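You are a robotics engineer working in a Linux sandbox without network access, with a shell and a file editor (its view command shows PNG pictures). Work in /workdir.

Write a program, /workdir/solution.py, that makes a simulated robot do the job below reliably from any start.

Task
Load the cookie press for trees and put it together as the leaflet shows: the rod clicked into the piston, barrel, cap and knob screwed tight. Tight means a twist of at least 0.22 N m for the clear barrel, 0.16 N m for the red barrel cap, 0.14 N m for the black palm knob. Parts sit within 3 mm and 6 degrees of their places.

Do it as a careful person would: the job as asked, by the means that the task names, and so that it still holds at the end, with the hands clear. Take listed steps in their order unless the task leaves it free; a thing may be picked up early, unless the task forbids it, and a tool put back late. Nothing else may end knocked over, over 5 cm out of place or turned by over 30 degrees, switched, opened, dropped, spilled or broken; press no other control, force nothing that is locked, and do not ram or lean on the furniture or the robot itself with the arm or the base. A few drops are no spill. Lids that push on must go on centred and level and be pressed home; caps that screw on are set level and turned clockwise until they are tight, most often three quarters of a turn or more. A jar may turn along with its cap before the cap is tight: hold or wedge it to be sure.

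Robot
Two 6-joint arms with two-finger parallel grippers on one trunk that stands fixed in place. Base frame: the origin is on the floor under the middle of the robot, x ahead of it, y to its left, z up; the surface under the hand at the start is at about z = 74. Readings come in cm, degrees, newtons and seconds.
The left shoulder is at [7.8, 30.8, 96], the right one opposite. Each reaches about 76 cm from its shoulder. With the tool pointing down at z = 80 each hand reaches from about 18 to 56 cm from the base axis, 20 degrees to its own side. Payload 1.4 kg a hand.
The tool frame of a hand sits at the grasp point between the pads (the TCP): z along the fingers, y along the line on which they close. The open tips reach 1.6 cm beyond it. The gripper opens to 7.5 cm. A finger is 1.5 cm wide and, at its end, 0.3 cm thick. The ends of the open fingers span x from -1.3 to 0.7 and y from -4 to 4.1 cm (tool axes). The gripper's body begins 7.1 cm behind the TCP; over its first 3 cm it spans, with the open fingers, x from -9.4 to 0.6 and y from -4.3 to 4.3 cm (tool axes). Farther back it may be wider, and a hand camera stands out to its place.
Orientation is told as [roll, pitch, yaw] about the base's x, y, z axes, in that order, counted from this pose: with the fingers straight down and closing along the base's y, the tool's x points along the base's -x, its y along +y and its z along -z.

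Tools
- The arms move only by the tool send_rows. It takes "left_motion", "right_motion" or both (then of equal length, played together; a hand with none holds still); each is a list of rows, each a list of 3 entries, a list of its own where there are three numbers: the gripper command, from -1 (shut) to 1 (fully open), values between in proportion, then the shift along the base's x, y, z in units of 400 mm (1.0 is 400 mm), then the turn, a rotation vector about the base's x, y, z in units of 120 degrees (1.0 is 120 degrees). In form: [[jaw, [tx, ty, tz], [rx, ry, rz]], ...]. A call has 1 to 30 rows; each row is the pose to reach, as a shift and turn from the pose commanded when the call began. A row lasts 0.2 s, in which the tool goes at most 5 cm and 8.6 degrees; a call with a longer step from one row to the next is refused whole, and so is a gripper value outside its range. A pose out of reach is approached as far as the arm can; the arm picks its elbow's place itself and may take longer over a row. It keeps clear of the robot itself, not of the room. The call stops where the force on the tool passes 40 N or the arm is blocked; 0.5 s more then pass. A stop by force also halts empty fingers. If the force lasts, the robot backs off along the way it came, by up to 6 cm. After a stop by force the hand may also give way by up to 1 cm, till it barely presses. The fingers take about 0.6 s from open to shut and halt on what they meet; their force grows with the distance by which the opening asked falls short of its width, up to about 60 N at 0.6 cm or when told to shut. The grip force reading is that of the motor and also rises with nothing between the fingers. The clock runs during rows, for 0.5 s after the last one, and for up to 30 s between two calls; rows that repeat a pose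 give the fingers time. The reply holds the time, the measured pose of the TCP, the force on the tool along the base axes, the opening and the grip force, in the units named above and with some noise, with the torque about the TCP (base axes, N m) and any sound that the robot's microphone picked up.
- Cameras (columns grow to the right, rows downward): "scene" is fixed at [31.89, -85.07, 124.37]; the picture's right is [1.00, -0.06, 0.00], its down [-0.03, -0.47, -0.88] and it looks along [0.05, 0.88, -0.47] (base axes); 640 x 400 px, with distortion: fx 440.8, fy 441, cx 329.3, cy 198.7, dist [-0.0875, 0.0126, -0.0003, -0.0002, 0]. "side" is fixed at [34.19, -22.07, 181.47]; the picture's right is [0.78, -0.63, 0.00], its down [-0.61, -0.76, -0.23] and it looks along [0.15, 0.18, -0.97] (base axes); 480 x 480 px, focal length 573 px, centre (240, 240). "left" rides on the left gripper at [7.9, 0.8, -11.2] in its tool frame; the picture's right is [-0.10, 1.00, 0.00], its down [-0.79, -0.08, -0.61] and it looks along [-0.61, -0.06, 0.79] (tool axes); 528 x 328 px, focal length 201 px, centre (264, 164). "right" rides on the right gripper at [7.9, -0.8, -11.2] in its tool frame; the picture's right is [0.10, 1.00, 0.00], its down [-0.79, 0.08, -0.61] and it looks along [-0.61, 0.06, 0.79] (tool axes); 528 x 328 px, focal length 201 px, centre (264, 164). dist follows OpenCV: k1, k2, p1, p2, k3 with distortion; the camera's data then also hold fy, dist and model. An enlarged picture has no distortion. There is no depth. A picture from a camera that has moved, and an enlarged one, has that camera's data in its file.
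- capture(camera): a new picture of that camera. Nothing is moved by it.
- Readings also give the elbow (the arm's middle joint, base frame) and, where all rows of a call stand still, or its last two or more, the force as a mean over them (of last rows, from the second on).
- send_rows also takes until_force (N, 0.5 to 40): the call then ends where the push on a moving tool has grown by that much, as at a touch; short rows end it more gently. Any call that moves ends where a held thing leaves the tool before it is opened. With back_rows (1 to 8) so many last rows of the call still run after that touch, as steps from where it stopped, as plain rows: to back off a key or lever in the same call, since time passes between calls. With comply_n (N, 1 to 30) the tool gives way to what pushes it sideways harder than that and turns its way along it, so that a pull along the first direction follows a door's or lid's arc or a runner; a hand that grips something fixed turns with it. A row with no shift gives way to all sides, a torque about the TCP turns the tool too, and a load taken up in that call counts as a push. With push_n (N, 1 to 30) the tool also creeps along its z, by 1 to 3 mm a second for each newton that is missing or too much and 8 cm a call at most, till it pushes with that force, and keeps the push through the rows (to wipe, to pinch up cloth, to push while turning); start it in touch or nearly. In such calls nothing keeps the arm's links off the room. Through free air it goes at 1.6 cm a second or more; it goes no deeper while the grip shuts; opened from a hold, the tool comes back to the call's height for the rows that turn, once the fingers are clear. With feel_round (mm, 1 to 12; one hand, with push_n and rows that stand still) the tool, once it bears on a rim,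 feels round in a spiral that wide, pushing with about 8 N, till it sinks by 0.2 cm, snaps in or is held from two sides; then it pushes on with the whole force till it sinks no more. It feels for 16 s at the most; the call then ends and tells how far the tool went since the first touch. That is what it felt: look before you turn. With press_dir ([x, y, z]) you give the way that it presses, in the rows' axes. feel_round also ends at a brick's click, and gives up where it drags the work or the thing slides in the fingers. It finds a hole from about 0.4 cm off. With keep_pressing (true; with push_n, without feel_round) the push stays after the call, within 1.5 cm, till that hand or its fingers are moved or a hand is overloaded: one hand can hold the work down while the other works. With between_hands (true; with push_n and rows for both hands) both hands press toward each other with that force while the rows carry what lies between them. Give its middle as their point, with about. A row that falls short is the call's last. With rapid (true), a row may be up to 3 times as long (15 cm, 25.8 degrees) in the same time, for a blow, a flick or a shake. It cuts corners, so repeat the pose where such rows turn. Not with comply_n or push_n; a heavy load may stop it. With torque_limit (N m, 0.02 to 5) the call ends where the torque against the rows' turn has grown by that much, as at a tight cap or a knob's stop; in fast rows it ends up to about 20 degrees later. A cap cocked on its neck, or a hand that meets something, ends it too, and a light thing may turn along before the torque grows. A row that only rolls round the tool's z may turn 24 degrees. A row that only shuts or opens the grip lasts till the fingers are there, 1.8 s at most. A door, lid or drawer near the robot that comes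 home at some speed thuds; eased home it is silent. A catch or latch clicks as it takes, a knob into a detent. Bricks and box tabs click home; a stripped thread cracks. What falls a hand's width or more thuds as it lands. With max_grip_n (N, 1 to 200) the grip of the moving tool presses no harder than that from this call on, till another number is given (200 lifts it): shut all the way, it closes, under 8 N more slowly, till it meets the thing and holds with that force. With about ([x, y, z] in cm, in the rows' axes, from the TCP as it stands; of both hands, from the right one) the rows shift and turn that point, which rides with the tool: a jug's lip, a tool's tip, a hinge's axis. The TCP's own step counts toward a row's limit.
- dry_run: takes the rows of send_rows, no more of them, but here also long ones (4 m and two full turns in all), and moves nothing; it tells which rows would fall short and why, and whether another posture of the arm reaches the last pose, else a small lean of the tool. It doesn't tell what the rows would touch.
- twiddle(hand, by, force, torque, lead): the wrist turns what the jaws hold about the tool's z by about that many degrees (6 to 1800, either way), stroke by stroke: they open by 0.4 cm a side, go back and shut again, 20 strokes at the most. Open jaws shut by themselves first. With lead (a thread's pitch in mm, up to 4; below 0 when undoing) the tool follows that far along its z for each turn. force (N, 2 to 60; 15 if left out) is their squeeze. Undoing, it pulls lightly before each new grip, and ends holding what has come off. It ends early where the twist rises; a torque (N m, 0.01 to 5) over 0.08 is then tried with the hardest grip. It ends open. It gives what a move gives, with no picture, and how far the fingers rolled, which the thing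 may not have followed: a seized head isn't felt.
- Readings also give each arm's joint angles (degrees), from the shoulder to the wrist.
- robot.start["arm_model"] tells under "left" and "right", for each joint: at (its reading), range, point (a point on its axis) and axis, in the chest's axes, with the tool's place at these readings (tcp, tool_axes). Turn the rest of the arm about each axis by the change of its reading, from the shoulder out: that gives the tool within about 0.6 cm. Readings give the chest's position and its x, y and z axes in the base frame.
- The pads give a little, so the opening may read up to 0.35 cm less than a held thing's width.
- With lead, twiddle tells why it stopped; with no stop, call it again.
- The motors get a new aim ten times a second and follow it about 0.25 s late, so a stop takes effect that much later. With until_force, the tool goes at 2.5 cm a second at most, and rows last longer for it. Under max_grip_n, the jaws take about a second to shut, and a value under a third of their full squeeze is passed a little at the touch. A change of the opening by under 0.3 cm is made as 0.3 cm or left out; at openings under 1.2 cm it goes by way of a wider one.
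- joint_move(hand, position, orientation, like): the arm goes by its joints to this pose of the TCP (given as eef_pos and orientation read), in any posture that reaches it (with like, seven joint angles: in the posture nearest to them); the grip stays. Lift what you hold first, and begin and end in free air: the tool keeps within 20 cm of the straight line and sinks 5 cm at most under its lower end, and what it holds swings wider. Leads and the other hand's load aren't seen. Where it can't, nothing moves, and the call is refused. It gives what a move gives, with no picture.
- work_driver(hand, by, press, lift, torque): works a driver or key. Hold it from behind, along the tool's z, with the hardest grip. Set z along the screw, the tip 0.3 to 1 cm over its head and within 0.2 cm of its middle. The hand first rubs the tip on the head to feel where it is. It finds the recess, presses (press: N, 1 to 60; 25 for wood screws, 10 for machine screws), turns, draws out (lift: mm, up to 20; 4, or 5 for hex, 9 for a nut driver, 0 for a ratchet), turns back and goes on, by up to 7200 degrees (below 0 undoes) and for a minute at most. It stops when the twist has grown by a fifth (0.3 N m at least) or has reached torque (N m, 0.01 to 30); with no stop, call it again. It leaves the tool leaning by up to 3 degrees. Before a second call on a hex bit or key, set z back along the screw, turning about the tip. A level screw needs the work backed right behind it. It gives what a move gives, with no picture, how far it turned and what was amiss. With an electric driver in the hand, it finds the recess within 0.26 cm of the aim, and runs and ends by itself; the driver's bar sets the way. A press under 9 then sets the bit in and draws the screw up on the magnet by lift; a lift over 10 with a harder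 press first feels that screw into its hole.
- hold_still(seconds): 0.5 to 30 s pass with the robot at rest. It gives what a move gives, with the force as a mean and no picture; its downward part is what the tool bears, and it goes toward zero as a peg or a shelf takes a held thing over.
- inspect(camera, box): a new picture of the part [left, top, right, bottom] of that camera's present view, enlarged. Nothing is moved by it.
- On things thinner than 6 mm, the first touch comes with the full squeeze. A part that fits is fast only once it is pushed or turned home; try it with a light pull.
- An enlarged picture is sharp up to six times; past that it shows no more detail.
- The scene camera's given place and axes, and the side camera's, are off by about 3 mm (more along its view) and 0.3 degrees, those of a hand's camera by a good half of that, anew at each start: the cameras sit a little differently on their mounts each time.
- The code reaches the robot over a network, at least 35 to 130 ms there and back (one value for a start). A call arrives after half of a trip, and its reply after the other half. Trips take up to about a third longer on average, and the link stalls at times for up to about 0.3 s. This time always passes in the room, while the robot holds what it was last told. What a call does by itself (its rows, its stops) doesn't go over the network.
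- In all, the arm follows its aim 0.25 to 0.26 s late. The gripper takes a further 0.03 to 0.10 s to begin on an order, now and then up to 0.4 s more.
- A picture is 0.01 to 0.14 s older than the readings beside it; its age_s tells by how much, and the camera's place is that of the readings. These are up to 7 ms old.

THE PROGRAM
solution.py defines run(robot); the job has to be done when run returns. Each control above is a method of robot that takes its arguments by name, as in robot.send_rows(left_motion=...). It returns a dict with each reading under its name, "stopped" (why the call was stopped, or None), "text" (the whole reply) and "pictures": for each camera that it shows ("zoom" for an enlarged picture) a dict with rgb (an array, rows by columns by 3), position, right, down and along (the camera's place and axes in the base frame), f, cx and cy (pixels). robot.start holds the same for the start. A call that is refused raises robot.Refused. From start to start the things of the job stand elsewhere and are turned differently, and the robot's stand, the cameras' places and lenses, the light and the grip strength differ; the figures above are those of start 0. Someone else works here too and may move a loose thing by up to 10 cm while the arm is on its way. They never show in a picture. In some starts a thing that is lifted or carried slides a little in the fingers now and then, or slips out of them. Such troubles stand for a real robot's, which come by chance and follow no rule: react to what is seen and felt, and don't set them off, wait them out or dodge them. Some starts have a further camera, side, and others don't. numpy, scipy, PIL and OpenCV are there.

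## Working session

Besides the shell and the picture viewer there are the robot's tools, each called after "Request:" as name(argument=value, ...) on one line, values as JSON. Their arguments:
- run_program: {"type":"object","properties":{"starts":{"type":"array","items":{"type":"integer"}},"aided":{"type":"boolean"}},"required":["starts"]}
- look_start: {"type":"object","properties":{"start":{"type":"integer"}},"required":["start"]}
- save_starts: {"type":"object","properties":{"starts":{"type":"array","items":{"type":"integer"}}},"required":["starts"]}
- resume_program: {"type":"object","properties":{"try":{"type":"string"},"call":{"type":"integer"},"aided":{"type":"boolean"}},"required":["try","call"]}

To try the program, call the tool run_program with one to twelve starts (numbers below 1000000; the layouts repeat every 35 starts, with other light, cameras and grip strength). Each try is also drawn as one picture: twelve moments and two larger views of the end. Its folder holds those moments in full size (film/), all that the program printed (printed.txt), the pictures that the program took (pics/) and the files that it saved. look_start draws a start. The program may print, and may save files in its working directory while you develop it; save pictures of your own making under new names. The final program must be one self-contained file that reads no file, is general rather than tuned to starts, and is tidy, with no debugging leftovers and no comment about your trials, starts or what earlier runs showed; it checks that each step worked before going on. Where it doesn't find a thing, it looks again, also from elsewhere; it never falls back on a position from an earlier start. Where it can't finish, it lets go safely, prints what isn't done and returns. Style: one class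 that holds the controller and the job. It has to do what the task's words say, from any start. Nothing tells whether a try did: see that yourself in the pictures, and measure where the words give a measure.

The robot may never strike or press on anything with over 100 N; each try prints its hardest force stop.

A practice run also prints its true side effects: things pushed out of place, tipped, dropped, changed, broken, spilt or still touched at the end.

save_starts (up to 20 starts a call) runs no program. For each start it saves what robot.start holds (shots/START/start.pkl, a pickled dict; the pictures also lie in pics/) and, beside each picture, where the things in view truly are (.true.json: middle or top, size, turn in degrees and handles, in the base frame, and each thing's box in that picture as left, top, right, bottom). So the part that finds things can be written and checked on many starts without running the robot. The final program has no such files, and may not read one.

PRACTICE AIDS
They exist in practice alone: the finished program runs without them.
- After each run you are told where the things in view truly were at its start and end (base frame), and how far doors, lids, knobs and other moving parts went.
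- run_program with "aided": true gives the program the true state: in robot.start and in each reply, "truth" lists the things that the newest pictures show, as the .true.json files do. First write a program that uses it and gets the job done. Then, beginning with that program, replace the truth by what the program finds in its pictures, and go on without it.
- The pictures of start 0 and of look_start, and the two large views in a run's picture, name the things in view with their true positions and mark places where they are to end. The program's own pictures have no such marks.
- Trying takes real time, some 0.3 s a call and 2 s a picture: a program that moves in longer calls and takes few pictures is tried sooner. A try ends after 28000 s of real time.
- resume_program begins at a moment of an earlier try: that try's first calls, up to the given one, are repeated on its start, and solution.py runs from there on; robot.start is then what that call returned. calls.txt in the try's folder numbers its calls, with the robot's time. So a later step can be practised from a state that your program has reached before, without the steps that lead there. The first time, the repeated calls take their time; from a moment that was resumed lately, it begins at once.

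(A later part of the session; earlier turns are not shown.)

```bash
cd /workdir && cat src/p5a_route.py src/p6_grasp.py
```

```text
    # ---- keeping clear

    def carried(self, hand, opening=None):
        """The spheres of a gripper and of what it holds, in the tool's frame."""
        back = invert(self.pose(hand))
        load = [body_spheres(SHAPES[name], compose(back, self.pose(name))) for name in self.stack(hand)]
        return np.vstack([hand_spheres(self.arms[hand].opening if opening is None else opening)] + load)

    def clearance(self, hand, path, carried, ignore=()):
        """The least gap that the arm leaves to its surroundings at each of these joint readings."""
        arm, other = self.arms[hand], self.arms[other_hand(hand)]
        (centres, radii), believed = arm_spheres(arm, path, carried), read_spheres(arm, path, carried)[0]
        gaps = [2 * (centres[..., 2] - radii - TABLE_Z).min(1)]
        gaps += [least_gaps(bulk(SHAPES[name], self.pose(name)), centres, radii) for name in self.parts()
                 if name not in ignore and self.root(name) != hand]
        gaps += [least_gaps(solid, believed, radii) for solid in TRUNK]
        gaps += [least_gaps(solid, believed[:, :len(carried)], carried[:, 3]) for solid in PEDESTALS]
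        if other_hand(hand) not in ignore:
            gaps.append(gaps_to(arm_spheres(other, other.angles[None], hand_spheres(other.opening)), centres, radii))
        return np.min(gaps, 0)

    def leeway(self, hand, angles, spare):
        """How far joint readings stay from the ends of their ranges and of the reach, in degrees."""
        low, high = self.arms[hand].limits.T
        return np.minimum(np.minimum(angles - low, high - angles).min(-1) / DEG, 6 * (spare - 0.4))

    def route(self, hand, goal):
        """The joint readings on a short way to the goal that keeps well clear of everything."""
        arm, start = self.arms[hand], self.pose(hand)
        low, high = arm.limits.T + [[3 * DEG], [-3 * DEG]]
        low[2] = 15 * DEG
        carried, end = self.carried(hand), self.line(hand, goal, goal, 1)[0]
        chosen = None
        for lift, inward in ((None, 0), (0, 0), (4, 0), (8, 0), (13, 0), (19, 0), (6, 8), (13, 8),
                             (20, 8), (13, 16), (24, 16)):
            stops = [arm.angles, end]
            if lift is not None:
                height = max(start[0][2], goal[0][2]) + lift
                tops = [shifted(pose, (height - pose[0][2]) * UP
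                                + inward * unit((arm.foot - pose[0]) * [1, 1, 0]))
                        for pose in (start, goal)]
                over = np.vstack([self.line(hand, start, tops[0], 4)[1:],
                                  self.line(hand, tops[1], goal, 4)[:-1]])
                stops[1:1] = np.clip(over, low, high)
            path = np.vstack([np.linspace(a, b, int(abs(b - a).max() / (2.5 * DEG)) + 1, endpoint=False)
                              for a, b in zip(stops, stops[1:])] + [end])
            gaps = self.clearance(hand, path, carried)
            gone = np.r_[0, np.cumsum(np.linalg.norm(np.diff(linkage(arm, path).p, axis=0), axis=1))]
            wanted = np.minimum(np.minimum(gaps[0] + gone / 4, gaps[-1] + (gone[-1] - gone) / 4), 3)
            lack = np.maximum(wanted - gaps, 0).max()
            cost = gone[-1] + 40 * lack + 1000 * (gaps.min() < min(0.5, gaps[0] - 0.1, gaps[-1] - 0.1))
            if chosen is None or cost < chosen[0]:
                chosen = cost, path
            if lack < 0.05:
                break
        return chosen[1] if chosen[0] < 1000 else None

    def get_clear(self, hand):
        """Takes a hand that is hemmed in a little way towards where it has the most room."""
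        start, ways = self.pose(hand), []
        for direction in filter(any, product((-1, 0, 1), repeat=3)):
            path = self.line(hand, start, shifted(start, 6 * unit(direction)), 7)
            gaps = self.clearance(hand, path, self.carried(hand))
            if gaps[0] < min(gaps.min() + 0.1, 1.5) and self.leeway(hand, path[-1], 9) > 0:
                ways.append(Record(merit=gaps.sum(), path=path))
        if ways:
            self.follow(hand, best(ways).path, 1.5)

    def travel(self, hand, goal):
        arm, path = self.arms[hand], self.route(hand, goal)
        if path is None or not self.follow(hand, path, 3.5 if arm.held else 4.7):
            self.get_clear(hand)
            raise Trouble(f"the {hand} arm finds no free way")
        if abs(arm.aim - arm.angles).max() > DEG:
            arm.aim = arm.angles

    def park(self, hand):
        """Takes an idle hand out of the way, to its own side."""
        home = station(hand, *HOME)
        if np.linalg.norm(self.pose(hand)[0] - home[0]) > 4:
            self.travel(hand, home)

    def retreat(self, hand):
        """Backs a hand away from whatever is round its fingers."""
        p, R = self.pose(hand)
        if R[2, 2] > -0.6 and not self.arms[hand].held and self.gap_at(p) < 3 and p[2] > TABLE_Z + 5:
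            return self.shift(hand, -min(7 - self.gap_at(p), 7) * R[:, 2])
        spheres = self.carried(hand)
        lowest = p[2] + (spheres[:, :3] @ R[2] - spheres[:, 3]).min()
        near = [bulk(SHAPES[name], self.pose(name)) for name in self.parts()
                if self.root(name) != hand and not SHAPES[name].flat]
        tops = [solid.centre[2] + solid.half[0] * np.hypot(*solid.axes[:2, 2]) + solid.half[1] * abs(solid.axes[2, 2])
                for solid in near if np.linalg.norm((solid.centre - p)[:2]) < 6]
        rise = max(tops + [TABLE_Z + 2]) + 2 - lowest
        return rise < 0.5 or self.shift(hand, rise * UP)

    # ---- taking and setting down

    def merits(self, hand, pose, grip, opening, rise, ignore):
        """How well the hand can come down by the rise to each spin of a grip on a part."""
        p, R = spun(pose, grip, SPINS)
        raised = grounding(p, R, opening)
        stages = [joint_readings(self.arms[hand], p + np.outer(raised, UP) + share * rise * way_out(R), R)
                  for share in (0, 0.4, 1)]
        leeway = np.min([self.leeway(hand, *stage) for stage in stages], 0)
        merit, usable = np.full(len(SPINS), -np.inf), np.flatnonzero(leeway > 3)
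        if len(usable):
            spheres, ignore = hand_spheres(opening), [other_hand(hand), *ignore]
            gap = np.min([self.clearance(hand, angles[usable], spheres, ignore) for angles, _ in stages], 0)
            merit[usable] = (np.where(gap > 0.1, 2 * np.sqrt(np.clip(gap, 0, 2.5)), -np.inf)
                             + np.minimum(leeway[usable], 20) / 10
                             - abs(stages[0][0][usable, 4:]).sum(1) / 3)
        return merit - 4 * raised + self.variety * self.random.standard_normal(len(SPINS))

    def stance(self, hand, pose, hold, opening, rise, ignore):
        """The merit of the best way to have a part at this pose with this hold, and the tool's
        pose in the part's frame for it."""
        merit = self.merits(hand, pose, invert(hold), opening, rise, ignore)
        return merit.max(), turned(invert(hold), np.zeros(3), turn(SPINS[merit.argmax()] * UP))

    def choose(self, name, pose, choices, goals, width=None):
        """The best hand and hold to take a part from this pose to one of the goals, or None.
        A goal is a pose, the rise above it that is needed, and the parts to be ignored there."""
        width, plans = width or FITS[name].width, []
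        ends = [pose, upended(SHAPES[name], pose)][:1 + FITS[name].two_way]
        if name == "barrel":
            ends = [end for end in ends if end[1][:, 2] @ self.barrel_top > -0.3]
        near = self.stack(name) + ["holder"] * (name == "rod")
        opening = min(width + 2, FULL_OPENING)
        for hand, arm in self.arms.items():
            for rank, hold in enumerate(choices if arm.held in (None, name) else ()):
                takes = [self.stance(hand, end, hold, opening, 5, near) + (end,) for end in ends]
                merit, grip, end = max(takes, key=lambda take: take[0])
                for goal in goals if merit > -np.inf else ():
                    there = self.stance(hand, goal[0], hold, width + 1, goal[1], [name] + goal[2])[0]
                    plans.append(Record(merit=merit + there - 0.3 * rank, hand=hand, grip=grip,
                                        pose=end, width=width, opening=opening, near=near, goal=goal))
        return best(plans)

    def check(self, camera, *names, needed=False):
        """Makes sure that a loose part or a stack is still about where it was, and measures it.
        Unless that is needed, it may be out of sight."""
        seen = self.verify([camera, "scene"], names)
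        if seen is False or needed and not seen:
            self.lose(self.root(names[0]))
            raise Trouble(f"the {names[0]} is not where it was")

    def check_load(self, hand):
        """Measures how the held part sits in the fingers, in which it may have slid."""
        name = self.arms[hand].held
        for doubt in (0.04, 0.5):
            self.loosen(name, [doubt, 0.02, doubt, 0.005, doubt / 3, 0.005])
            if any([self.look(hand, part) for part in self.stack(name)]):
                return
        raise Trouble(f"the {name} is not seen in the {hand} hand")

    def clasp(self, hand, width, squeeze):
        """Shuts the fingers on something that should be so wide."""
        arm = self.arms[hand]
        self.set_jaw(hand, 0, squeeze)
        if abs(arm.opening - width) > 0.45:
            raise Trouble(f"the {hand} hand shut to {arm.opening} cm instead of {width}")
        arm.width = arm.opening

    def take(self, name, plan):
        """Picks a part up as planned, looking at it anew on the way down."""
        hand, frame = plan.hand, self.frames[name]
        frame.pose = plan.pose

        def above(rise):
            pose = compose(self.pose(name), plan.grip)
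            return shifted(pose, rise * way_out(pose[1]) + grounding(*pose, plan.opening) * UP)

        self.park(other_hand(hand))
        self.set_jaw(hand, plan.opening)
        self.travel(hand, above(5))
        self.scan(hand)
        if self.frames[name] is not frame or not frame.shape:
            raise Trouble(f"the {name} has been moved")
        self.check(hand, name, needed=True)
        self.look("scene", name)
        if name == "rod" and name in self.fallen and self.pose(name)[1][2, 2] < 0.8 and self.mind_stub():
            return
        if self.clearance(hand, self.line(hand, above(5), above(0)), self.carried(hand), plan.near).min() < -0.3:
            raise Trouble(f"something is in the way to the {name}")
        self.glide(hand, above(1.2))
        self.check(hand, name)
        self.glide(hand, above(0), 0.6)
        self.settle(hand, above(0), 0.15, 1.5 if name in ("disc", "piston", "cap") else 0.5)
        if grounding(*above(-0.1), plan.opening) > 0.09:
            self.push(hand, 3)
        self.clasp(hand, plan.width, FITS[name].squeeze)
        self.relax(hand)
        self.lift(hand, name, 5)

    def lift(self, hand, name, rise):
        """Lifts a part or a stack that the fingers have shut on."""
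        self.attach(name, hand)
        self.arms[hand].held = name
        self.loosen(name, [0.1, 0.15, 0.1, 2 * DEG, 2 * DEG, 2 * DEG])
        self.shift(hand, rise * UP)
        self.check_load(hand)

    def let_go(self, hand, margin=1.2):
        """Opens the fingers by the margin; what they held stays where it is."""
        arm = self.arms[hand]
        self.relax(hand)
        if arm.held:
            self.attach(arm.held, None)
            self.loosen(arm.held, [0.15, 0.15, 0.1, DEG, DEG, DEG])
            arm.held = None
        self.set_jaw(hand, arm.opening + margin)

    def holding(self, hand, point, axis=UP):
        """The tool's pose that puts the held part's foot at the point, with its axis as given."""
        p, R = self.pose(self.arms[hand].held)
        return shifted(turned(self.pose(hand), p, swing(R[:, 2], axis)), point - p)

    def bring(self, hand, goal, rise, ignore):
        """Carries the held part to so high above the goal."""
        arm = self.arms[hand]
        merit, grip = self.stance(hand, goal, self.frames[arm.held].pose, arm.width + 1, rise, ignore)
        if merit == -np.inf:
            raise Trouble(f"the {hand} hand can't bring the {arm.held} to its place")
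        self.travel(hand, shifted(compose(goal, grip), rise * UP))
        self.check_load(hand)

    def lower(self, hand, goal):
        """Lowers the held part onto the table at the goal, and lets it go."""
        arm, name, axis = self.arms[hand], self.arms[hand].held, goal[1][:, 2]
        self.glide(hand, self.holding(hand, goal[0] + 0.8 * UP, axis))
        self.check_load(hand)
        for _ in range(6):
            self.glide(hand, self.holding(hand, goal[0] - 0.25 * UP, axis), 0.4)
            if arm.force[2] > 1.5:
                break
        self.let_go(hand, 2)
        self.add(name, None, (np.r_[self.pose(name)[0][:2], goal[0][2]], goal[1]),
                 [0.3, 0.3, 0.03, 0.004, 0.004, 0.06 * (abs(axis[2]) < 0.5)])

    def set_down(self, hand, goal):
        """Carries the held part to a goal on the table and leaves it there."""
        name = self.arms[hand].held
        self.bring(hand, shifted(goal, 0.5 * UP), 3, [])
        self.lower(hand, goal)
        if name == "barrel" and self.barrel_top.any():
            self.barrel_top = goal[1][:, 2]
        self.retreat(hand)
        self.check(hand, *self.stack(name))

    def layovers(self, name):
        """Poses in which a part can rest on the free table."""
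        shape, poses = SHAPES[name], []
        for spot in self.free_spots(name, 8):
            poses += [(spot, np.eye(3))] * (name != "rod")
            for axis in heading(np.arange(0, 360, 45) * DEG) if name in ("barrel", "rod") else ():
                poses.append((spot + shape.radius * UP - axis * shape.height / 2, along(axis)))
        return [pose for pose in poses
                if self.gap_at(body_spheres(shape, pose)[:, :3], self.stack(name)).min() > 1.5]

    def onward(self, name, pose, goal):
        """The merit of the best way on from a layover to the goal."""
        top, self.barrel_top = self.barrel_top, pose[1][:, 2] * self.barrel_top.any()
        plan = self.choose(name, pose, FITS[name].good, [goal])
        self.barrel_top = top
        return plan.merit if plan else -np.inf

    def serves(self, hand, goal):
        """Whether the part sits in the fingers in a way in which it can be brought to the goal."""
        arm = self.arms[hand]
        shape, hold = SHAPES[arm.held], self.frames[arm.held].pose
        return (any(np.linalg.norm(middle(shape, hold) - middle(shape, good)) < 1.5
                    and angle_between(hold[1][:, 2], good[1][:, 2]) < 20 * DEG
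                    for good in FITS[arm.held].good)
                and self.stance(hand, goal[0], hold, arm.width + 1, *goal[1:])[0] > -np.inf)

    def put_aside(self, hand, goal):
        """Sets the held part down where it can be taken with a better hold or by the other hand."""
        arm, plans = self.arms[hand], []
        for pose in self.layovers(arm.held):
            merit = self.stance(hand, shifted(pose, 0.5 * UP), self.frames[arm.held].pose, arm.width + 2, 3, [])[0]
            if merit > -np.inf:
                plans.append(Record(merit=merit + max(self.onward(arm.held, pose, goal), -20), pose=pose))
        if not plans:
            raise Trouble(f"the {hand} hand can't set the {arm.held} down")
        self.set_down(hand, best(plans).pose)

    def rollings(self, name):
        """Ways to lay the shut fingers over a lying part, by some overlap, and roll it towards their arm."""
        shape, pose = SHAPES[name], self.pose(name)
        for hand, overlap, end in product(HANDS, (1, 2, 3, 4), (pose, upended(shape, pose))):
            hold = np.array([shape.radius + 0.7, -shape.height / 2, TIP - overlap]), turn([-90 * DEG, 0, 0])
            p, R = spun(end, invert(hold), SPINS)
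            merit = self.merits(hand, end, invert(hold), 0, 3, [name])
            merit[(R[:, 2, 0] > -0.75) | (R[:, 2, 2] > -0.25)] = -np.inf
            k = merit.argmax()
            back = -unit(R[k, :, 2] * [1, 1, 0] + 1e-9)
            rolled = body_spheres(shape, shifted(pose, (overlap + 1.5) * back))[:, :3]
            if self.gap_at(rolled, [name]).min() > 0.5 and np.linalg.norm(p[k] - self.arms[hand].foot) > 50:
                yield Record(merit=merit[k] + overlap, hand=hand, grip=compose(invert(pose), (p[k], R[k])),
                             stroke=(2 * overlap + 2.5) * back - overlap * R[k, 2, 2] * UP,
                             roll=(overlap + 1.3) * back)

    def roll_closer(self, name):
        """Rolls a thick part that lies out of reach a little way in. False if that can't be done."""
        plan = SHAPES[name].radius > 2 and abs(self.pose(name)[1][2, 2]) < 0.5 and best(self.rollings(name))
        if not plan:
            return False
        hand, arm = plan.hand, self.arms[plan.hand]
        self.park(other_hand(hand))
        self.set_jaw(hand, 0, 8)
        self.travel(hand, shifted(compose(self.pose(name), plan.grip), 3 * UP))
        self.check(hand, name, needed=True)
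        start = compose(self.pose(name), plan.grip)
        self.settle(hand, start, 0.3)
        path = pressing(arm, self.line(hand, start, shifted(start, plan.stroke)), -4 * UP)
        self.follow(hand, np.vstack([arm.aim, path]), 0.5)
        self.relax(hand)
        self.shift(hand, 4 * UP)
        self.add(name, None, shifted(self.pose(name), plan.roll), [1, 1, 0.03, 0.05, 0.05, 0.1])
        self.check(hand, name)
        return True

    def removal(self, name, place):
        """A plan to carry a loose part, or the press as far as it is built, well away from a place."""
        stack, choices, width = self.stack(name), FITS[name].spare, FITS[name].width
        for handle, height in (("barrel", 7.5), ("cap", 0.6)):
            if handle != name and handle in stack:
                choices, width = holds(self.height(handle, name) + height, 0.3, 70, 62), FITS[handle].width
        plans = (self.choose(name, self.pose(name), choices, [(pose, 3, stack)], width)
                 for pose in self.layovers(name) if np.linalg.norm((pose[0] - place)[:2]) > 12)
        return next(filter(None, plans), None)

    def make_way(self, name):
        """Carries off the part that most hinders the hands from taking this one."""
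        place = middle(SHAPES[name], self.pose(name))
        room = {other: min(distance(bulk(SHAPES[part], self.pose(part)), place + rise * UP) - rise / 2
                           for part in self.stack(other) for rise in (0, 8))
                for other in self.parts() if other in FITS and other == self.root(other) not in (name, "rod")}
        for other in sorted(room, key=room.get):
            plan = room[other] < 7 and self.removal(other, place)
            if plan:
                self.take(other, plan)
                self.set_down(plan.hand, plan.goal[0])
                self.site = self.pose("ring")[0] if other == "ring" else self.site
                raise Trouble(f"the {other} was in the way to the {name}")
        self.lose(name)
        raise Trouble(f"no hand can take the {name}")

    def turn_over(self, name):
        """Takes a part that lies upside down with the hand leaning one way, leans the hand the other
        way and lets the part topple onto its foot. Where there is no room, it is moved first."""
        shape = SHAPES[name]
        band = shape.profile[shape.profile[:, 0] > shape.radius - 0.09].mean(0)
        leaning = [along(axis) for axis in unit(heading(SPINS[::4]) + 0.62 * UP)]
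        for tilts, turns, height in (((130, 137, 145), leaning, 7.5), ((130, 137, 145), leaning, 9),
                                     ((180, 165, 150, 195), [TOOL_DOWN], shape.height + 1)):
            goals = [((spot + height * UP - band[1] * R[:, 2], R), 0, [])
                     for spot in self.free_spots(name, 2) for R in turns]
            plan = self.choose(name, self.pose(name), holds(band[1], 0.6, *tilts), goals, 2 * band[0])
            if plan:
                self.take(name, plan)
                self.bring(plan.hand, *plan.goal)
                self.let_go(plan.hand, 2.5)
                self.lose(name)
                return self.park(plan.hand)
        self.lose(name)
        raise Trouble(f"no hand can turn the {name} over")

    def fetch(self, name, goal):
        """Gets a part into a hand that can take it to the goal, if need be by way of the table."""
        for _ in range(7):
            hand = self.root(name)
            if hand in HANDS and self.serves(hand, goal):
                return hand
            if hand in HANDS:
                self.put_aside(hand, goal)
                continue
            self.find(name)
            if self.pose(name)[1][2, 2] < -0.5 and name in self.fallen and not FITS[name].two_way:
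                self.turn_over(name)
                continue
            plan = self.choose(name, self.pose(name), FITS[name].good, [goal]) or self.choose(
                name, self.pose(name), FITS[name].spare,
                [(pose, 3, []) for pose in self.layovers(name) if self.onward(name, pose, goal) > -np.inf])
            if plan:
                self.take(name, plan)
            elif not self.roll_closer(name):
                self.make_way(name)
        raise Trouble(f"the {name} can't be got into a hand")
```

```bash
cd /workdir && cat t31.py && cat t17.py && grep -n "THREADS = " -A 32 src/p1_head.py && grep -n "def arcs" -A 14 src/*.py && grep -n "def gaps_to" -A 10 src/*.py && cat ed.py
```

```text
from dev import *
import t20
s=t20.load('053_start61',9); s.variety=0
s.join('knob','rod',10.6,.05)
print(s.pose('ring')[0])
for hand in HANDS:
    t=time.time(); P=sorted(s.turning_plans(hand,'knob'),key=lambda p:-p.merit); print(hand,len(P),time.time()-t)
    for p in P[:5]:
        h=other_hand(hand); hold,spin,op=p.steadying; pose=s.facing(h,'rod'); arm=s.arms[hand]
        turning=arm_spheres(arm,joint_readings(arm,*s.grips(hand,'knob',SPINS))[0],hand_spheres(6))
        print(' %.1f'%p.merit,p.arc/DEG,p.last/DEG,'door %.0f hs %.0f'%(p.door/DEG,spin/DEG))
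        for back in (0,6):
            ang=joint_readings(s.arms[h],*spun(pose,invert(shifted(hold,back*UP)),np.array([spin])))[0]
            g=gaps_to(arm_spheres(s.arms[h],ang,hand_spheres(op)),*turning)
            print('     ',back,g[(SPINS>p.arc[0]-.01)&(SPINS<p.arc[1]+.01)].round(1))
from t9 import *
for k in eval(sys.argv[1]):
    s=world(k); out=[]; site=s.free_spots('ring',1)[0]; s.rest('ring',site,np.eye(3),.1)
    for name in ('disc','barrel','dough','piston','rod','cap','collar','knob'):
        fit=FITS[name]; s.join(name,*((THREADS[name].base,THREADS[name].seat) if name in THREADS else (fit.guide,fit.seat)),.05)
        if name in THREADS:
            p=best(p for h in HANDS for p in s.turning_plans(h,name)); out.append('%s%.0f/%.0f^%d'%(p.hand[0],np.ptp(p.arc)/DEG,np.ptp(p.last)/DEG,p.hoist[2])+("<%.0f"%np.hypot(*p.hoist[:2]) if p.hoist[0] else "")+'h%.0f(%.1f)'%(p.steadying[1]/DEG,p.merit) if p else name+':NOTURN')
    print(k,site[:2],*out,flush=True)
```

```bash
cd /workdir && grep -v STALE runs/053_start61/log.txt | tail -90 | cut -c1-220
```

```text
  @976 scene knob sup 0.79 sur 0 m0.9 sh1.0 d[ 0.  0. -0.] r[-0.    0.01  0.  ] knob c[35.4  -7.84 95.74] tilt 0.2 true [34.5, -7.9, 95.7] tilt 0 yaw 122.0 0.03s
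#977 t1102 send l n6 j1.00 d[ 4.16 -0.03 -4.46]  p [33.95, -10.21, 92.46] F [0.2, 0.0, 0.7] T [0.02, 0.05, 0.0] w 7.48 g 0.0  
TROUBLE the left arm finds no free way | travel:1269 < park:1277 < release:2129 < screw_on:2192
#978 t1103 send l n2 j1.00 d[-0.11  0.08  0.14]  p [33.84, -10.16, 92.51] F [-0.3, 1.6, 0.3] T [0.04, 0.02, 0.0] w 7.48 g 0.1  
#979 t1104 send l n2 j1.00 d[0. 0. 0.]  p [33.84, -10.16, 92.51] F [0.4, 1.8, 0.5] T [-0.02, -0.01, 0.0] w 7.48 g 0.2  
#980 t1105 send l n4 j1.00 d[-4.06 -1.21  2.17]  p [30.55, -11.01, 94.52] F [-0.5, 2.8, 0.0] T [0.01, -0.03, 0.0] w 7.48 g 0.1  {'left hand out of reach, approached as far as the arm can': 'row 4 (row 4: the arm would me
SHORT []
#981 t1106 send r n2 j1.00 d[0. 0. 0.]  p [33.49, -10.4, 101.34] F [-1.3, -0.1, -0.4] T [0.05, 0.08, -0.06] w 7.5 g 0.1  
  @982 scene cap sup 0.87 sur 0 m0.8 sh0.9 d[ 0.    0.01 -0.  ] r[-0.03 -0.01  0.01] cap c[35.4  -7.8  85.36] tilt 0.3 true [34.6, -7.9, 85.4] tilt 0 yaw 36.0 0.10s
  @983 scene dough sup 0.85 sur 1 m0.0 sh0.4 d[-0.01 -0.02 -0.  ] r[0.07 0.02 0.12] dough c[35.27 -7.79 79.3 ] tilt 0.2 true [34.5, -7.9, 79.3] tilt 0 yaw -46.0 0.03s
  @984 scene piston sup 0.64 sur 2 m0.4 sh0.4 d[ 0.01 -0.03  0.  ] r[0.05 0.06 0.03] piston c[35.37 -7.83 84.18] tilt 0.5 true [34.5, -7.9, 84.2] tilt 0 yaw 158.0 0.07s
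  @985 scene collar sup 0.80 sur 3 m0.9 sh0.9 d[-0.02  0.    0.01] r[-0.05 -0.09 -0.01] collar c[35.38 -7.81 87.6 ] tilt 0.1 true [34.5, -7.9, 87.6] tilt 0 yaw -133.0 0.04s
  @986 scene knob sup 0.79 sur 0 m0.9 sh1.0 d[ 0.    0.01 -0.  ] r[-0.02  0.01  0.  ] knob c[35.4  -7.84 95.74] tilt 0.2 true [34.5, -7.9, 95.7] tilt 0 yaw 122.0 0.03s
  @987 scene ring sup 0.86 sur 2 m1.0 sh0.6 d[0.01 0.03 0.  ] r[ 0.01 -0.01 -0.  ] ring c[35.37 -7.76 75.26] tilt 0.3 true [34.6, -7.9, 75.3] tilt 0 yaw -83.0 0.08s
  @988 scene rod sup 0.88 sur 2 m1.0 sh0.5 d[ 0.01  0.   -0.01] r[0.04 0.07 0.08] rod c[35.38 -7.83 89.3 ] tilt 0.2 true [34.5, -7.9, 89.4] tilt 0 yaw -81.0 0.03s
  @989 left  knob sup 0.83 sur 2 m1.0 sh1.0 d[-0.09  0.   -0.05] r[ 0.06  0.16 -0.03] knob c[35.4  -7.84 95.74] tilt 0.2 true [34.5, -7.9, 95.7] tilt 0 yaw 122.0 0.09s
  @990 right knob sup 0.91 sur 0 m1.0 sh1.0 d[ 0.01 -0.02 -0.  ] r[-0.   -0.02 -0.01] knob c[35.4  -7.84 95.74] tilt 0.2 true [34.5, -7.9, 95.7] tilt 0 yaw 122.0 0.08s
  @991 scene knob sup 0.79 sur 0 m0.9 sh1.0 d[ 0.    0.01 -0.  ] r[-0.01  0.    0.  ] knob c[35.4  -7.84 95.74] tilt 0.2 true [34.5, -7.9, 95.7] tilt 0 yaw 122.0 0.03s
#992 t1110 send l n6 j1.00 d[ 3.43 -3.48 -3.56]  p [33.76, -14.55, 90.86] F [0.2, -1.4, 0.6] T [0.0, 0.01, -0.01] w 7.48 g 0.0  
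TROUBLE the left arm finds no free way | travel:1269 < park:1277 < release:2129 < screw_on:2192
#993 t1111 send l n2 j1.00 d[0.04 0.14 0.02]  p [33.81, -14.41, 90.33] F [-0.2, -3.5, -1.9] T [0.04, -0.03, -0.02] w 7.48 g 0.0  
#994 t1112 send l n2 j1.00 d[ 0.05  0.14 -0.53]  p [33.87, -14.26, 89.89] F [-0.5, 5.9, 0.7] T [-0.03, -0.02, 0.03] w 7.48 g 0.1  
#995 t1113 send l n2 j1.00 d[0. 0. 0.]  p [33.86, -14.28, 89.92] F [0.3, -0.6, -0.3] T [0.0, 0.0, -0.01] w 7.48 g 0.1  
#996 t1114 send r n2 j1.00 d[0. 0. 0.]  p [33.51, -10.41, 101.33] F [-1.2, 0.5, -0.3] T [-0.01, 0.0, -0.02] w 7.5 g 0.2  
  @997 scene collar sup 0.76 sur 2 m0.9 sh0.6 d[-0.02  0.02  0.  ] r[ 0.05  0.02 -0.01] collar c[35.36 -7.78 87.6 ] tilt 0.1 true [34.5, -7.9, 87.6] tilt 0 yaw -133.0 0.09s
  @998 scene knob sup 0.79 sur 2 m0.9 sh1.0 d[ 0.02 -0.   -0.  ] r[-0.    0.08 -0.  ] knob c[35.4  -7.82 95.74] tilt 0.3 true [34.5, -7.9, 95.7] tilt 0 yaw 122.0 0.03s
  @999 scene ring sup 0.86 sur 1 m1.0 sh0.6 d[ 0.01 -0.03  0.  ] r[-0.05 -0.03 -0.05] ring c[35.36 -7.76 75.26] tilt 0.3 true [34.6, -7.9, 75.3] tilt 0 yaw -83.0 0.08s
  @1000 scene rod sup 0.88 sur 4 m1.0 sh0.5 d[ 0.01 -0.   -0.01] r[0.04 0.07 0.01] rod c[35.38 -7.82 89.3 ] tilt 0.2 true [34.5, -7.9, 89.4] tilt 0 yaw -81.0 0.03s
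  @1001 left  knob sup 0.80 sur 2 m1.0 sh0.8 d[0.08 0.09 0.05] r[0.01 0.05 0.11] knob c[35.4  -7.82 95.74] tilt 0.2 true [34.5, -7.9, 95.7] tilt 0 yaw 122.0 0.09s
  @1002 right knob sup 0.90 sur 1 m1.0 sh1.0 d[-0.01 -0.02 -0.  ] r[ 0.04 -0.02  0.01] knob c[35.4  -7.83 95.74] tilt 0.2 true [34.5, -7.9, 95.7] tilt 0 yaw 122.0 0.07s
  @1003 scene knob sup 0.81 sur 0 m0.9 sh1.0 d[ 0.  0. -0.] r[-0.    0.02 -0.03] knob c[35.4  -7.83 95.74] tilt 0.2 true [34.5, -7.9, 95.7] tilt 0 yaw 122.0 0.03s
#1004 t1118 send l n5 j1.00 d[ 3.36 -1.22 -0.35]  p [35.34, -15.63, 90.24] F [-0.9, 3.4, 2.1] T [-0.07, 0.01, 0.01] w 7.48 g 0.2  {'left hand out of reach, approached as far as the arm can': 'row 3 (row 3: joint 4 at its
SHORT []
TROUBLE the left arm finds no free way | travel:1269 < park:1277 < release:2129 < screw_on:2192
#1005 t1119 send l n2 j1.00 d[0. 0. 0.]  p [35.33, -15.67, 90.26] F [-0.5, 1.5, 1.1] T [-0.04, 0.01, 0.01] w 7.48 g 0.1  
#1006 t1120 send r n2 j1.00 d[0. 0. 0.]  p [33.52, -10.42, 101.32] F [-0.9, 0.2, -1.1] T [0.0, 0.03, -0.04] w 7.5 g 0.0  
  @1007 scene collar sup 0.73 sur 1 m0.9 sh0.4 d[-0.02  0.01  0.  ] r[ 0.04  0.07 -0.01] collar c[35.35 -7.78 87.6 ] tilt 0.2 true [34.5, -7.9, 87.6] tilt 0 yaw -133.0 0.07s
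  @1008 scene knob sup 0.78 sur 2 m0.9 sh1.0 d[ 0.02 -0.   -0.  ] r[ 0.02  0.08 -0.03] knob c[35.4  -7.81 95.74] tilt 0.3 true [34.5, -7.9, 95.7] tilt 0 yaw 122.0 0.03s
  @1009 scene ring sup 0.86 sur 2 m1.0 sh0.6 d[ 0.02 -0.03  0.  ] r[-0.04 -0.06 -0.04] ring c[35.35 -7.76 75.25] tilt 0.3 true [34.6, -7.9, 75.3] tilt 0 yaw -83.0 0.08s
  @1010 scene rod sup 0.89 sur 4 m1.0 sh0.5 d[ 0.01 -0.   -0.01] r[0.04 0.07 0.05] rod c[35.38 -7.82 89.3 ] tilt 0.2 true [34.5, -7.9, 89.4] tilt 0 yaw -81.0 0.04s
  @1011 left  knob sup 0.82 sur 1 m0.9 sh1.0 d[0.06 0.04 0.01] r[0.05 0.1  0.02] knob c[35.4  -7.82 95.73] tilt 0.2 true [34.5, -7.9, 95.7] tilt 0 yaw 122.0 0.09s
  @1012 right knob sup 0.91 sur 0 m1.0 sh1.0 d[ 0.   -0.02  0.  ] r[-0.   -0.04  0.02] knob c[35.4  -7.82 95.74] tilt 0.2 true [34.5, -7.9, 95.7] tilt 0 yaw 122.0 0.08s
  @1013 scene knob sup 0.80 sur 0 m0.9 sh1.0 d[ 0.  0. -0.] r[ 0.    0.01 -0.02] knob c[35.4  -7.82 95.73] tilt 0.2 true [34.5, -7.9, 95.7] tilt 0 yaw 122.0 0.03s
TROUBLE the left arm finds no free way | travel:1269 < park:1277 < release:2129 < screw_on:2192
CHECKPOINT 10 call 1013
STEP 10 clear the hands t1120 wall 41
#1014 t1123 send l n2 j1.00 d[-0.05  0.06  0.45]  p [35.25, -15.63, 90.19] F [1.2, -6.0, -1.9] T [0.03, 0.04, 0.02] w 7.48 g 0.0  
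#1015 t1124 send l n2 j1.00 d[-0.02 -0.19 -0.06]  p [35.21, -15.79, 90.43] F [-0.7, 4.2, 1.3] T [-0.06, -0.03, 0.0] w 7.48 g 0.0  
#1016 t1125 send l n2 j1.00 d[-0.04 -0.16  0.24]  p [35.3, -15.98, 91.03] F [0.0, 1.1, 1.2] T [-0.03, -0.01, -0.01] w 7.48 g 0.2  
#1017 t1126 send l n2 j1.00 d[ 0.09 -0.19  0.6 ]  p [35.4, -15.98, 90.83] F [0.4, -4.9, -1.3] T [-0.01, 0.04, 0.01] w 7.48 g 0.0  
#1018 t1127 send l n2 j1.00 d[0. 0. 0.]  p [35.4, -15.97, 90.77] F [0.7, -0.7, -0.5] T [-0.01, -0.01, 0.04] w 7.48 g 0.0  
#1019 t1128 send r n2 j1.00 d[0. 0. 0.]  p [33.53, -10.43, 101.32] F [0.0, 0.1, -0.8] T [-0.01, 0.08, -0.02] w 7.5 g 0.0  
TROUBLE the left arm finds no free way | travel:1269 < park:1277 < stand_back:2281
#1020 t1129 send l n2 j1.00 d[ 0.   -0.   -0.05]  p [35.43, -16.09, 91.34] F [0.2, 0.5, 0.5] T [0.0, 0.01, -0.02] w 7.48 g 0.1  
#1021 t1130 send l n2 j1.00 d[0. 0. 0.]  p [35.44, -16.09, 91.35] F [1.0, 0.2, -0.2] T [-0.02, -0.02, 0.0] w 7.48 g 0.0  
#1022 t1131 send r n2 j1.00 d[0. 0. 0.]  p [33.53, -10.43, 101.31] F [-0.2, 0.1, 0.2] T [0.03, 0.08, -0.01] w 7.5 g 0.1  
#1023 t1132 send l n2 j1.00 d[0. 0. 0.]  p [35.44, -16.09, 91.35] F [-0.6, 0.5, -0.8] T [0.0, 0.04, -0.01] w 7.48 g 0.0  
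#1024 t1133 send r n2 j1.00 d[0. 0. 0.]  p [33.54, -10.43, 101.31] F [-0.9, -0.9, -0.3] T [0.03, 0.05, -0.04] w 7.5 g 0.0  
TROUBLE the left arm finds no free way | travel:1269 < park:1277 < stand_back:2281
#1025 t1135 send l n2 j1.00 d[0. 0. 0.]  p [35.44, -16.09, 91.35] F [0.2, 0.1, 0.3] T [0.01, 0.01, 0.01] w 7.48 g 0.0  
#1026 t1136 send r n2 j1.00 d[0. 0. 0.]  p [33.54, -10.44, 101.31] F [-0.1, 0.6, -0.4] T [0.05, 0.06, 0.0] w 7.5 g 0.0  
#1027 t1137 send l n2 j1.00 d[0. 0. 0.]  p [35.44, -16.09, 91.35] F [-0.9, 0.5, 0.1] T [-0.03, -0.02, 0.03] w 7.48 g 0.1  
#1028 t1138 send r n2 j1.00 d[0. 0. 0.]  p [33.55, -10.44, 101.31] F [-0.5, -0.4, 0.2] T [0.01, 0.04, 0.01] w 7.5 g 0.1  
TROUBLE the left arm finds no free way | travel:1269 < park:1277 < stand_back:2281
#1029 t1139 send l n2 j1.00 d[0. 0. 0.]  p [35.44, -16.08, 91.35] F [0.1, 0.2, 0.4] T [0.01, 0.02, 0.01] w 7.48 g 0.0  
#1030 t1140 send r n2 j1.00 d[0. 0. 0.]  p [33.55, -10.44, 101.31] F [-0.7, 0.0, 0.5] T [0.0, 0.08, -0.03] w 7.5 g 0.0  
#1031 t1141 send l n2 j1.00 d[0. 0. 0.]  p [35.44, -16.08, 91.35] F [0.2, -0.5, 0.2] T [0.02, 0.02, 0.03] w 7.48 g 0.1  
#1032 t1142 send r n2 j1.00 d[0. 0. 0.]  p [33.55, -10.44, 101.3] F [-0.1, -0.5, -0.2] T [0.01, 0.01, -0.05] w 7.5 g 0.1  
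TROUBLE the left arm finds no free way | travel:1269 < park:1277 < stand_back:2281
#1033 t1144 send l n2 j1.00 d[0. 0. 0.]  p [35.44, -16.08, 91.34] F [0.0, -0.4, -0.1] T [-0.01, 0.02, 0.0] w 7.48 g 0.0  
#1034 t1145 send r n2 j1.00 d[0. 0. 0.]  p [33.56, -10.44, 101.3] F [-1.4, 0.7, -0.1] T [0.0, 0.09, -0.03] w 7.5 g 0.2  
#1035 t1146 send l n2 j1.00 d[0. 0. 0.]  p [35.44, -16.08, 91.34] F [-0.1, -0.3, -0.3] T [0.0, -0.04, 0.02] w 7.48 g 0.1  
#1036 t1147 send r n2 j1.00 d[0. 0. 0.]  p [33.56, -10.44, 101.3] F [-0.2, 0.6, 0.6] T [0.04, 0.07, -0.01] w 7.5 g 0.1  
TROUBLE the left arm finds no free way | travel:1269 < park:1277 < stand_back:2281
#1037 t1149 send l n2 j1.00 d[0. 0. 0.]  p [35.44, -16.08, 91.34] F [0.5, 0.5, 1.0] T [0.01, -0.03, -0.01] w 7.48 g 0.0  
#1038 t1150 send r n2 j1.00 d[0. 0. 0.]  p [33.56, -10.44, 101.3] F [0.0, -0.5, 0.7] T [0.01, 0.04, -0.04] w 7.5 g 0.1  
#1039 t1150 send l n2 j1.00 d[0. 0. 0.]  p [35.44, -16.08, 91.34] F [-0.3, 0.4, 0.5] T [0.0, 0.04, -0.04] w 7.48 g 0.2  
#1040 t1152 send r n2 j1.00 d[0. 0. 0.]  p [33.57, -10.44, 101.3] F [-0.4, 0.0, -0.4] T [0.03, 0.02, -0.02] w 7.5 g 0.2  
TROUBLE the left arm finds no free way | travel:1269 < park:1277 < stand_back:2281
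#1041 t1153 send l n2 j1.00 d[0. 0. 0.]  p [35.45, -16.08, 91.34] F [-0.1, 0.0, 0.1] T [-0.02, 0.0, 0.03] w 7.48 g 0.1  
#1042 t1154 send r n2 j1.00 d[0. 0. 0.]  p [33.57, -10.44, 101.29] F [-0.2, 0.0, 0.2] T [0.03, 0.0, -0.02] w 7.5 g 0.0  
#1043 t1155 send l n2 j1.00 d[0. 0. 0.]  p [35.45, -16.08, 91.34] F [-0.3, 0.2, 0.9] T [-0.03, 0.0, 0.03] w 7.48 g 0.0  
#1044 t1156 send r n2 j1.00 d[0. 0. 0.]  p [33.57, -10.45, 101.29] F [-1.3, -0.2, 1.4] T [0.0, 0.06, -0.04] w 7.5 g 0.1  
TROUBLE the left arm finds no free way | travel:1269 < park:1277 < stand_back:2281
#1045 t1158 send l n2 j1.00 d[0. 0. 0.]  p [35.45, -16.08, 91.34] F [-0.1, -0.2, -0.3] T [0.01, 0.03, 0.01] w 7.48 g 0.1  
#1046 t1159 send r n2 j1.00 d[0. 0. 0.]  p [33.58, -10.45, 101.29] F [-0.3, 0.1, 0.3] T [0.01, 0.0, -0.04] w 7.5 g 0.0  
#1047 t1160 send l n2 j1.00 d[0. 0. 0.]  p [35.45, -16.08, 91.34] F [-0.4, 0.0, 0.1] T [0.02, -0.01, 0.01] w 7.48 g 0.1  
#1048 t1160 send r n2 j1.00 d[0. 0. 0.]  p [33.58, -10.45, 101.29] F [-0.7, -0.4, 0.2] T [0.0, 0.07, -0.01] w 7.5 g 0.0  
TROUBLE the left arm finds no free way | travel:1269 < park:1277 < stand_back:2281
END t1160 calls 1048
```

```bash
cd /workdir && grep -n "THREADS" -B1 -A 14 src/p3_space.py src/p1_head.py src/p2_fit.py | head -90; grep -n "def arcs" -A 14 src/*.py; grep -n "def gaps_to" -A 10 src/*.py; cat ed.py; sed -n 1,30p src/p1_head.py
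```

```text
src/p3_space.py-183-BY_THE_RING = "ring", holds(1.4, 0.7, -68, -78), [(rise, pull) for rise in (7.5, 9.5, 12) for pull in (0, 5, 10)]
src/p3_space.py:184:THREADS = {
src/p3_space.py-185-    "barrel": thread("ring", 1.5, 0.2, 3.1, gripped(9, 0, 0), 0.38, *BY_THE_RING),
src/p3_space.py-186-    "cap": thread("barrel", 8.8, 0.2, 3, gripped(0.55, 1.5, -13), 0.3, *BY_THE_RING),
src/p3_space.py-187-    "knob": thread("rod", 9.82, 0.13, 5.9, gripped(1.9, 0.8, 15), 0.18,
src/p3_space.py-188-                   "rod", holds(7, 0.9, -72, -65, -80), [(0, 0)]),
src/p3_space.py-189-}
src/p3_space.py:137:def arcs(free):
src/p3_space.py-138-    """The unbroken runs of free spins that are wide enough for a stroke."""
src/p3_space.py-139-    labels, count = ndimage.label(free)
src/p3_space.py-140-    return [labels == label for label in range(1, count + 1) if np.ptp(SPINS[labels == label]) > 35 * DEG]
src/p3_space.py-141-
src/p3_space.py-142-
src/p3_space.py-143-# ---------------------------------------------------------------- what goes where
src/p3_space.py-144-
src/p3_space.py-145-def fitting(guide, entry, seat, width, squeeze, good, spare=(), rim=None, two_way=False):
src/p3_space.py-146-    """A part goes in along the axis of its guide, meets it with its foot at the entry height and
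src/p3_space.py-147-    comes to rest at the seat. It is so wide where it is held. With the good holds it can be
src/p3_space.py-148-    fitted, with the spare ones only moved; the fingers have to stay above the rim."""
src/p3_space.py-149-    return Record(guide=guide, entry=entry, seat=seat, width=width, squeeze=squeeze, good=good,
src/p3_space.py-150-                  spare=good + list(spare), rim=rim, two_way=two_way)
src/p3_space.py-151-
src/p3_space.py:58:def gaps_to(spheres, centres, radii):
src/p3_space.py-59-    """The least gap between the spheres of an arm that stands and each of many sets of spheres."""
src/p3_space.py-60-    gaps = []
src/p3_space.py-61-    for alike in (spheres[1] < 2, spheres[1] >= 2):
src/p3_space.py-62-        apart, nearest = cKDTree(spheres[0][0, alike]).query(centres, distance_upper_bound=14)
src/p3_space.py-63-        gaps.append((apart - np.r_[spheres[1][alike], 0][nearest] - radii).min(1))
src/p3_space.py-64-    return np.minimum(*gaps)
src/p3_space.py-65-
src/p3_space.py-66-
src/p3_space.py-67-def box(centre, axes, half):
src/p3_space.py-68-    return Record(centre=np.array(centre, float), axes=axes, half=np.array(half, float))
def sub(f,a,b,n=1):
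    f='/workdir/src/'+{1:'p1_head',2:'p2_fit',3:'p3_space',4:'p4_core',5:'p5a_route',55:'p5b_find',6:'p6_grasp',7:'p7_job'}[f]+'.py'
    s=open(f).read(); assert s.count(a)>=1,(f,a); assert n!=1 or s.count(a)==1,('many',f,a); open(f,'w').write(s.replace(a,b))
def method(f,name,new):
    import re
    f='/workdir/src/'+{1:'p1_head',2:'p2_fit',3:'p3_space',4:'p4_core',5:'p5a_route',55:'p5b_find',6:'p6_grasp',7:'p7_job'}[f]+'.py'
    s=open(f).read(); m=re.search(r'^( *)def %s\(.*\n(?:(?:\1 .*)?\n)*'%name,s,re.M); assert m,name
    body=m[0]; tail=body[len(body.rstrip('\n')):]
    open(f,'w').write(s[:m.start()]+(new.strip('\n')+tail if new else '')+s[m.end():])
"""Loads the cookie press for trees and puts it together as its leaflet shows.

Lengths are in cm and angles in radians unless a name says otherwise. A pose is a pair (p, R).
Every part is a body of revolution, with p in the middle of its foot and R[:, 2] along its axis.
One Kalman filter holds the poses of the parts and the errors of arms and cameras. It is fed by
fitting the parts' outlines to pictures, and all motion is planned in its corrected frame.
"""
import re
from itertools import product
from types import SimpleNamespace as Record

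import cv2
import numpy as np
from scipy import ndimage
from scipy.spatial import ConvexHull, cKDTree
from scipy.spatial.transform import Rotation

DEG = np.pi / 180
UP = np.array([0.0, 0.0, 1.0])
TOOL_DOWN = np.diag([-1.0, 1.0, -1.0])
HANDS = ("left", "right")
CAMERAS = HANDS + ("scene",)
TABLE_Z = 74.0
FULL_OPENING = 7.5
TIP = 1.6  # how far the fingertips reach beyond the TCP


class Trouble(Exception):
    """A step did not work out."""
```

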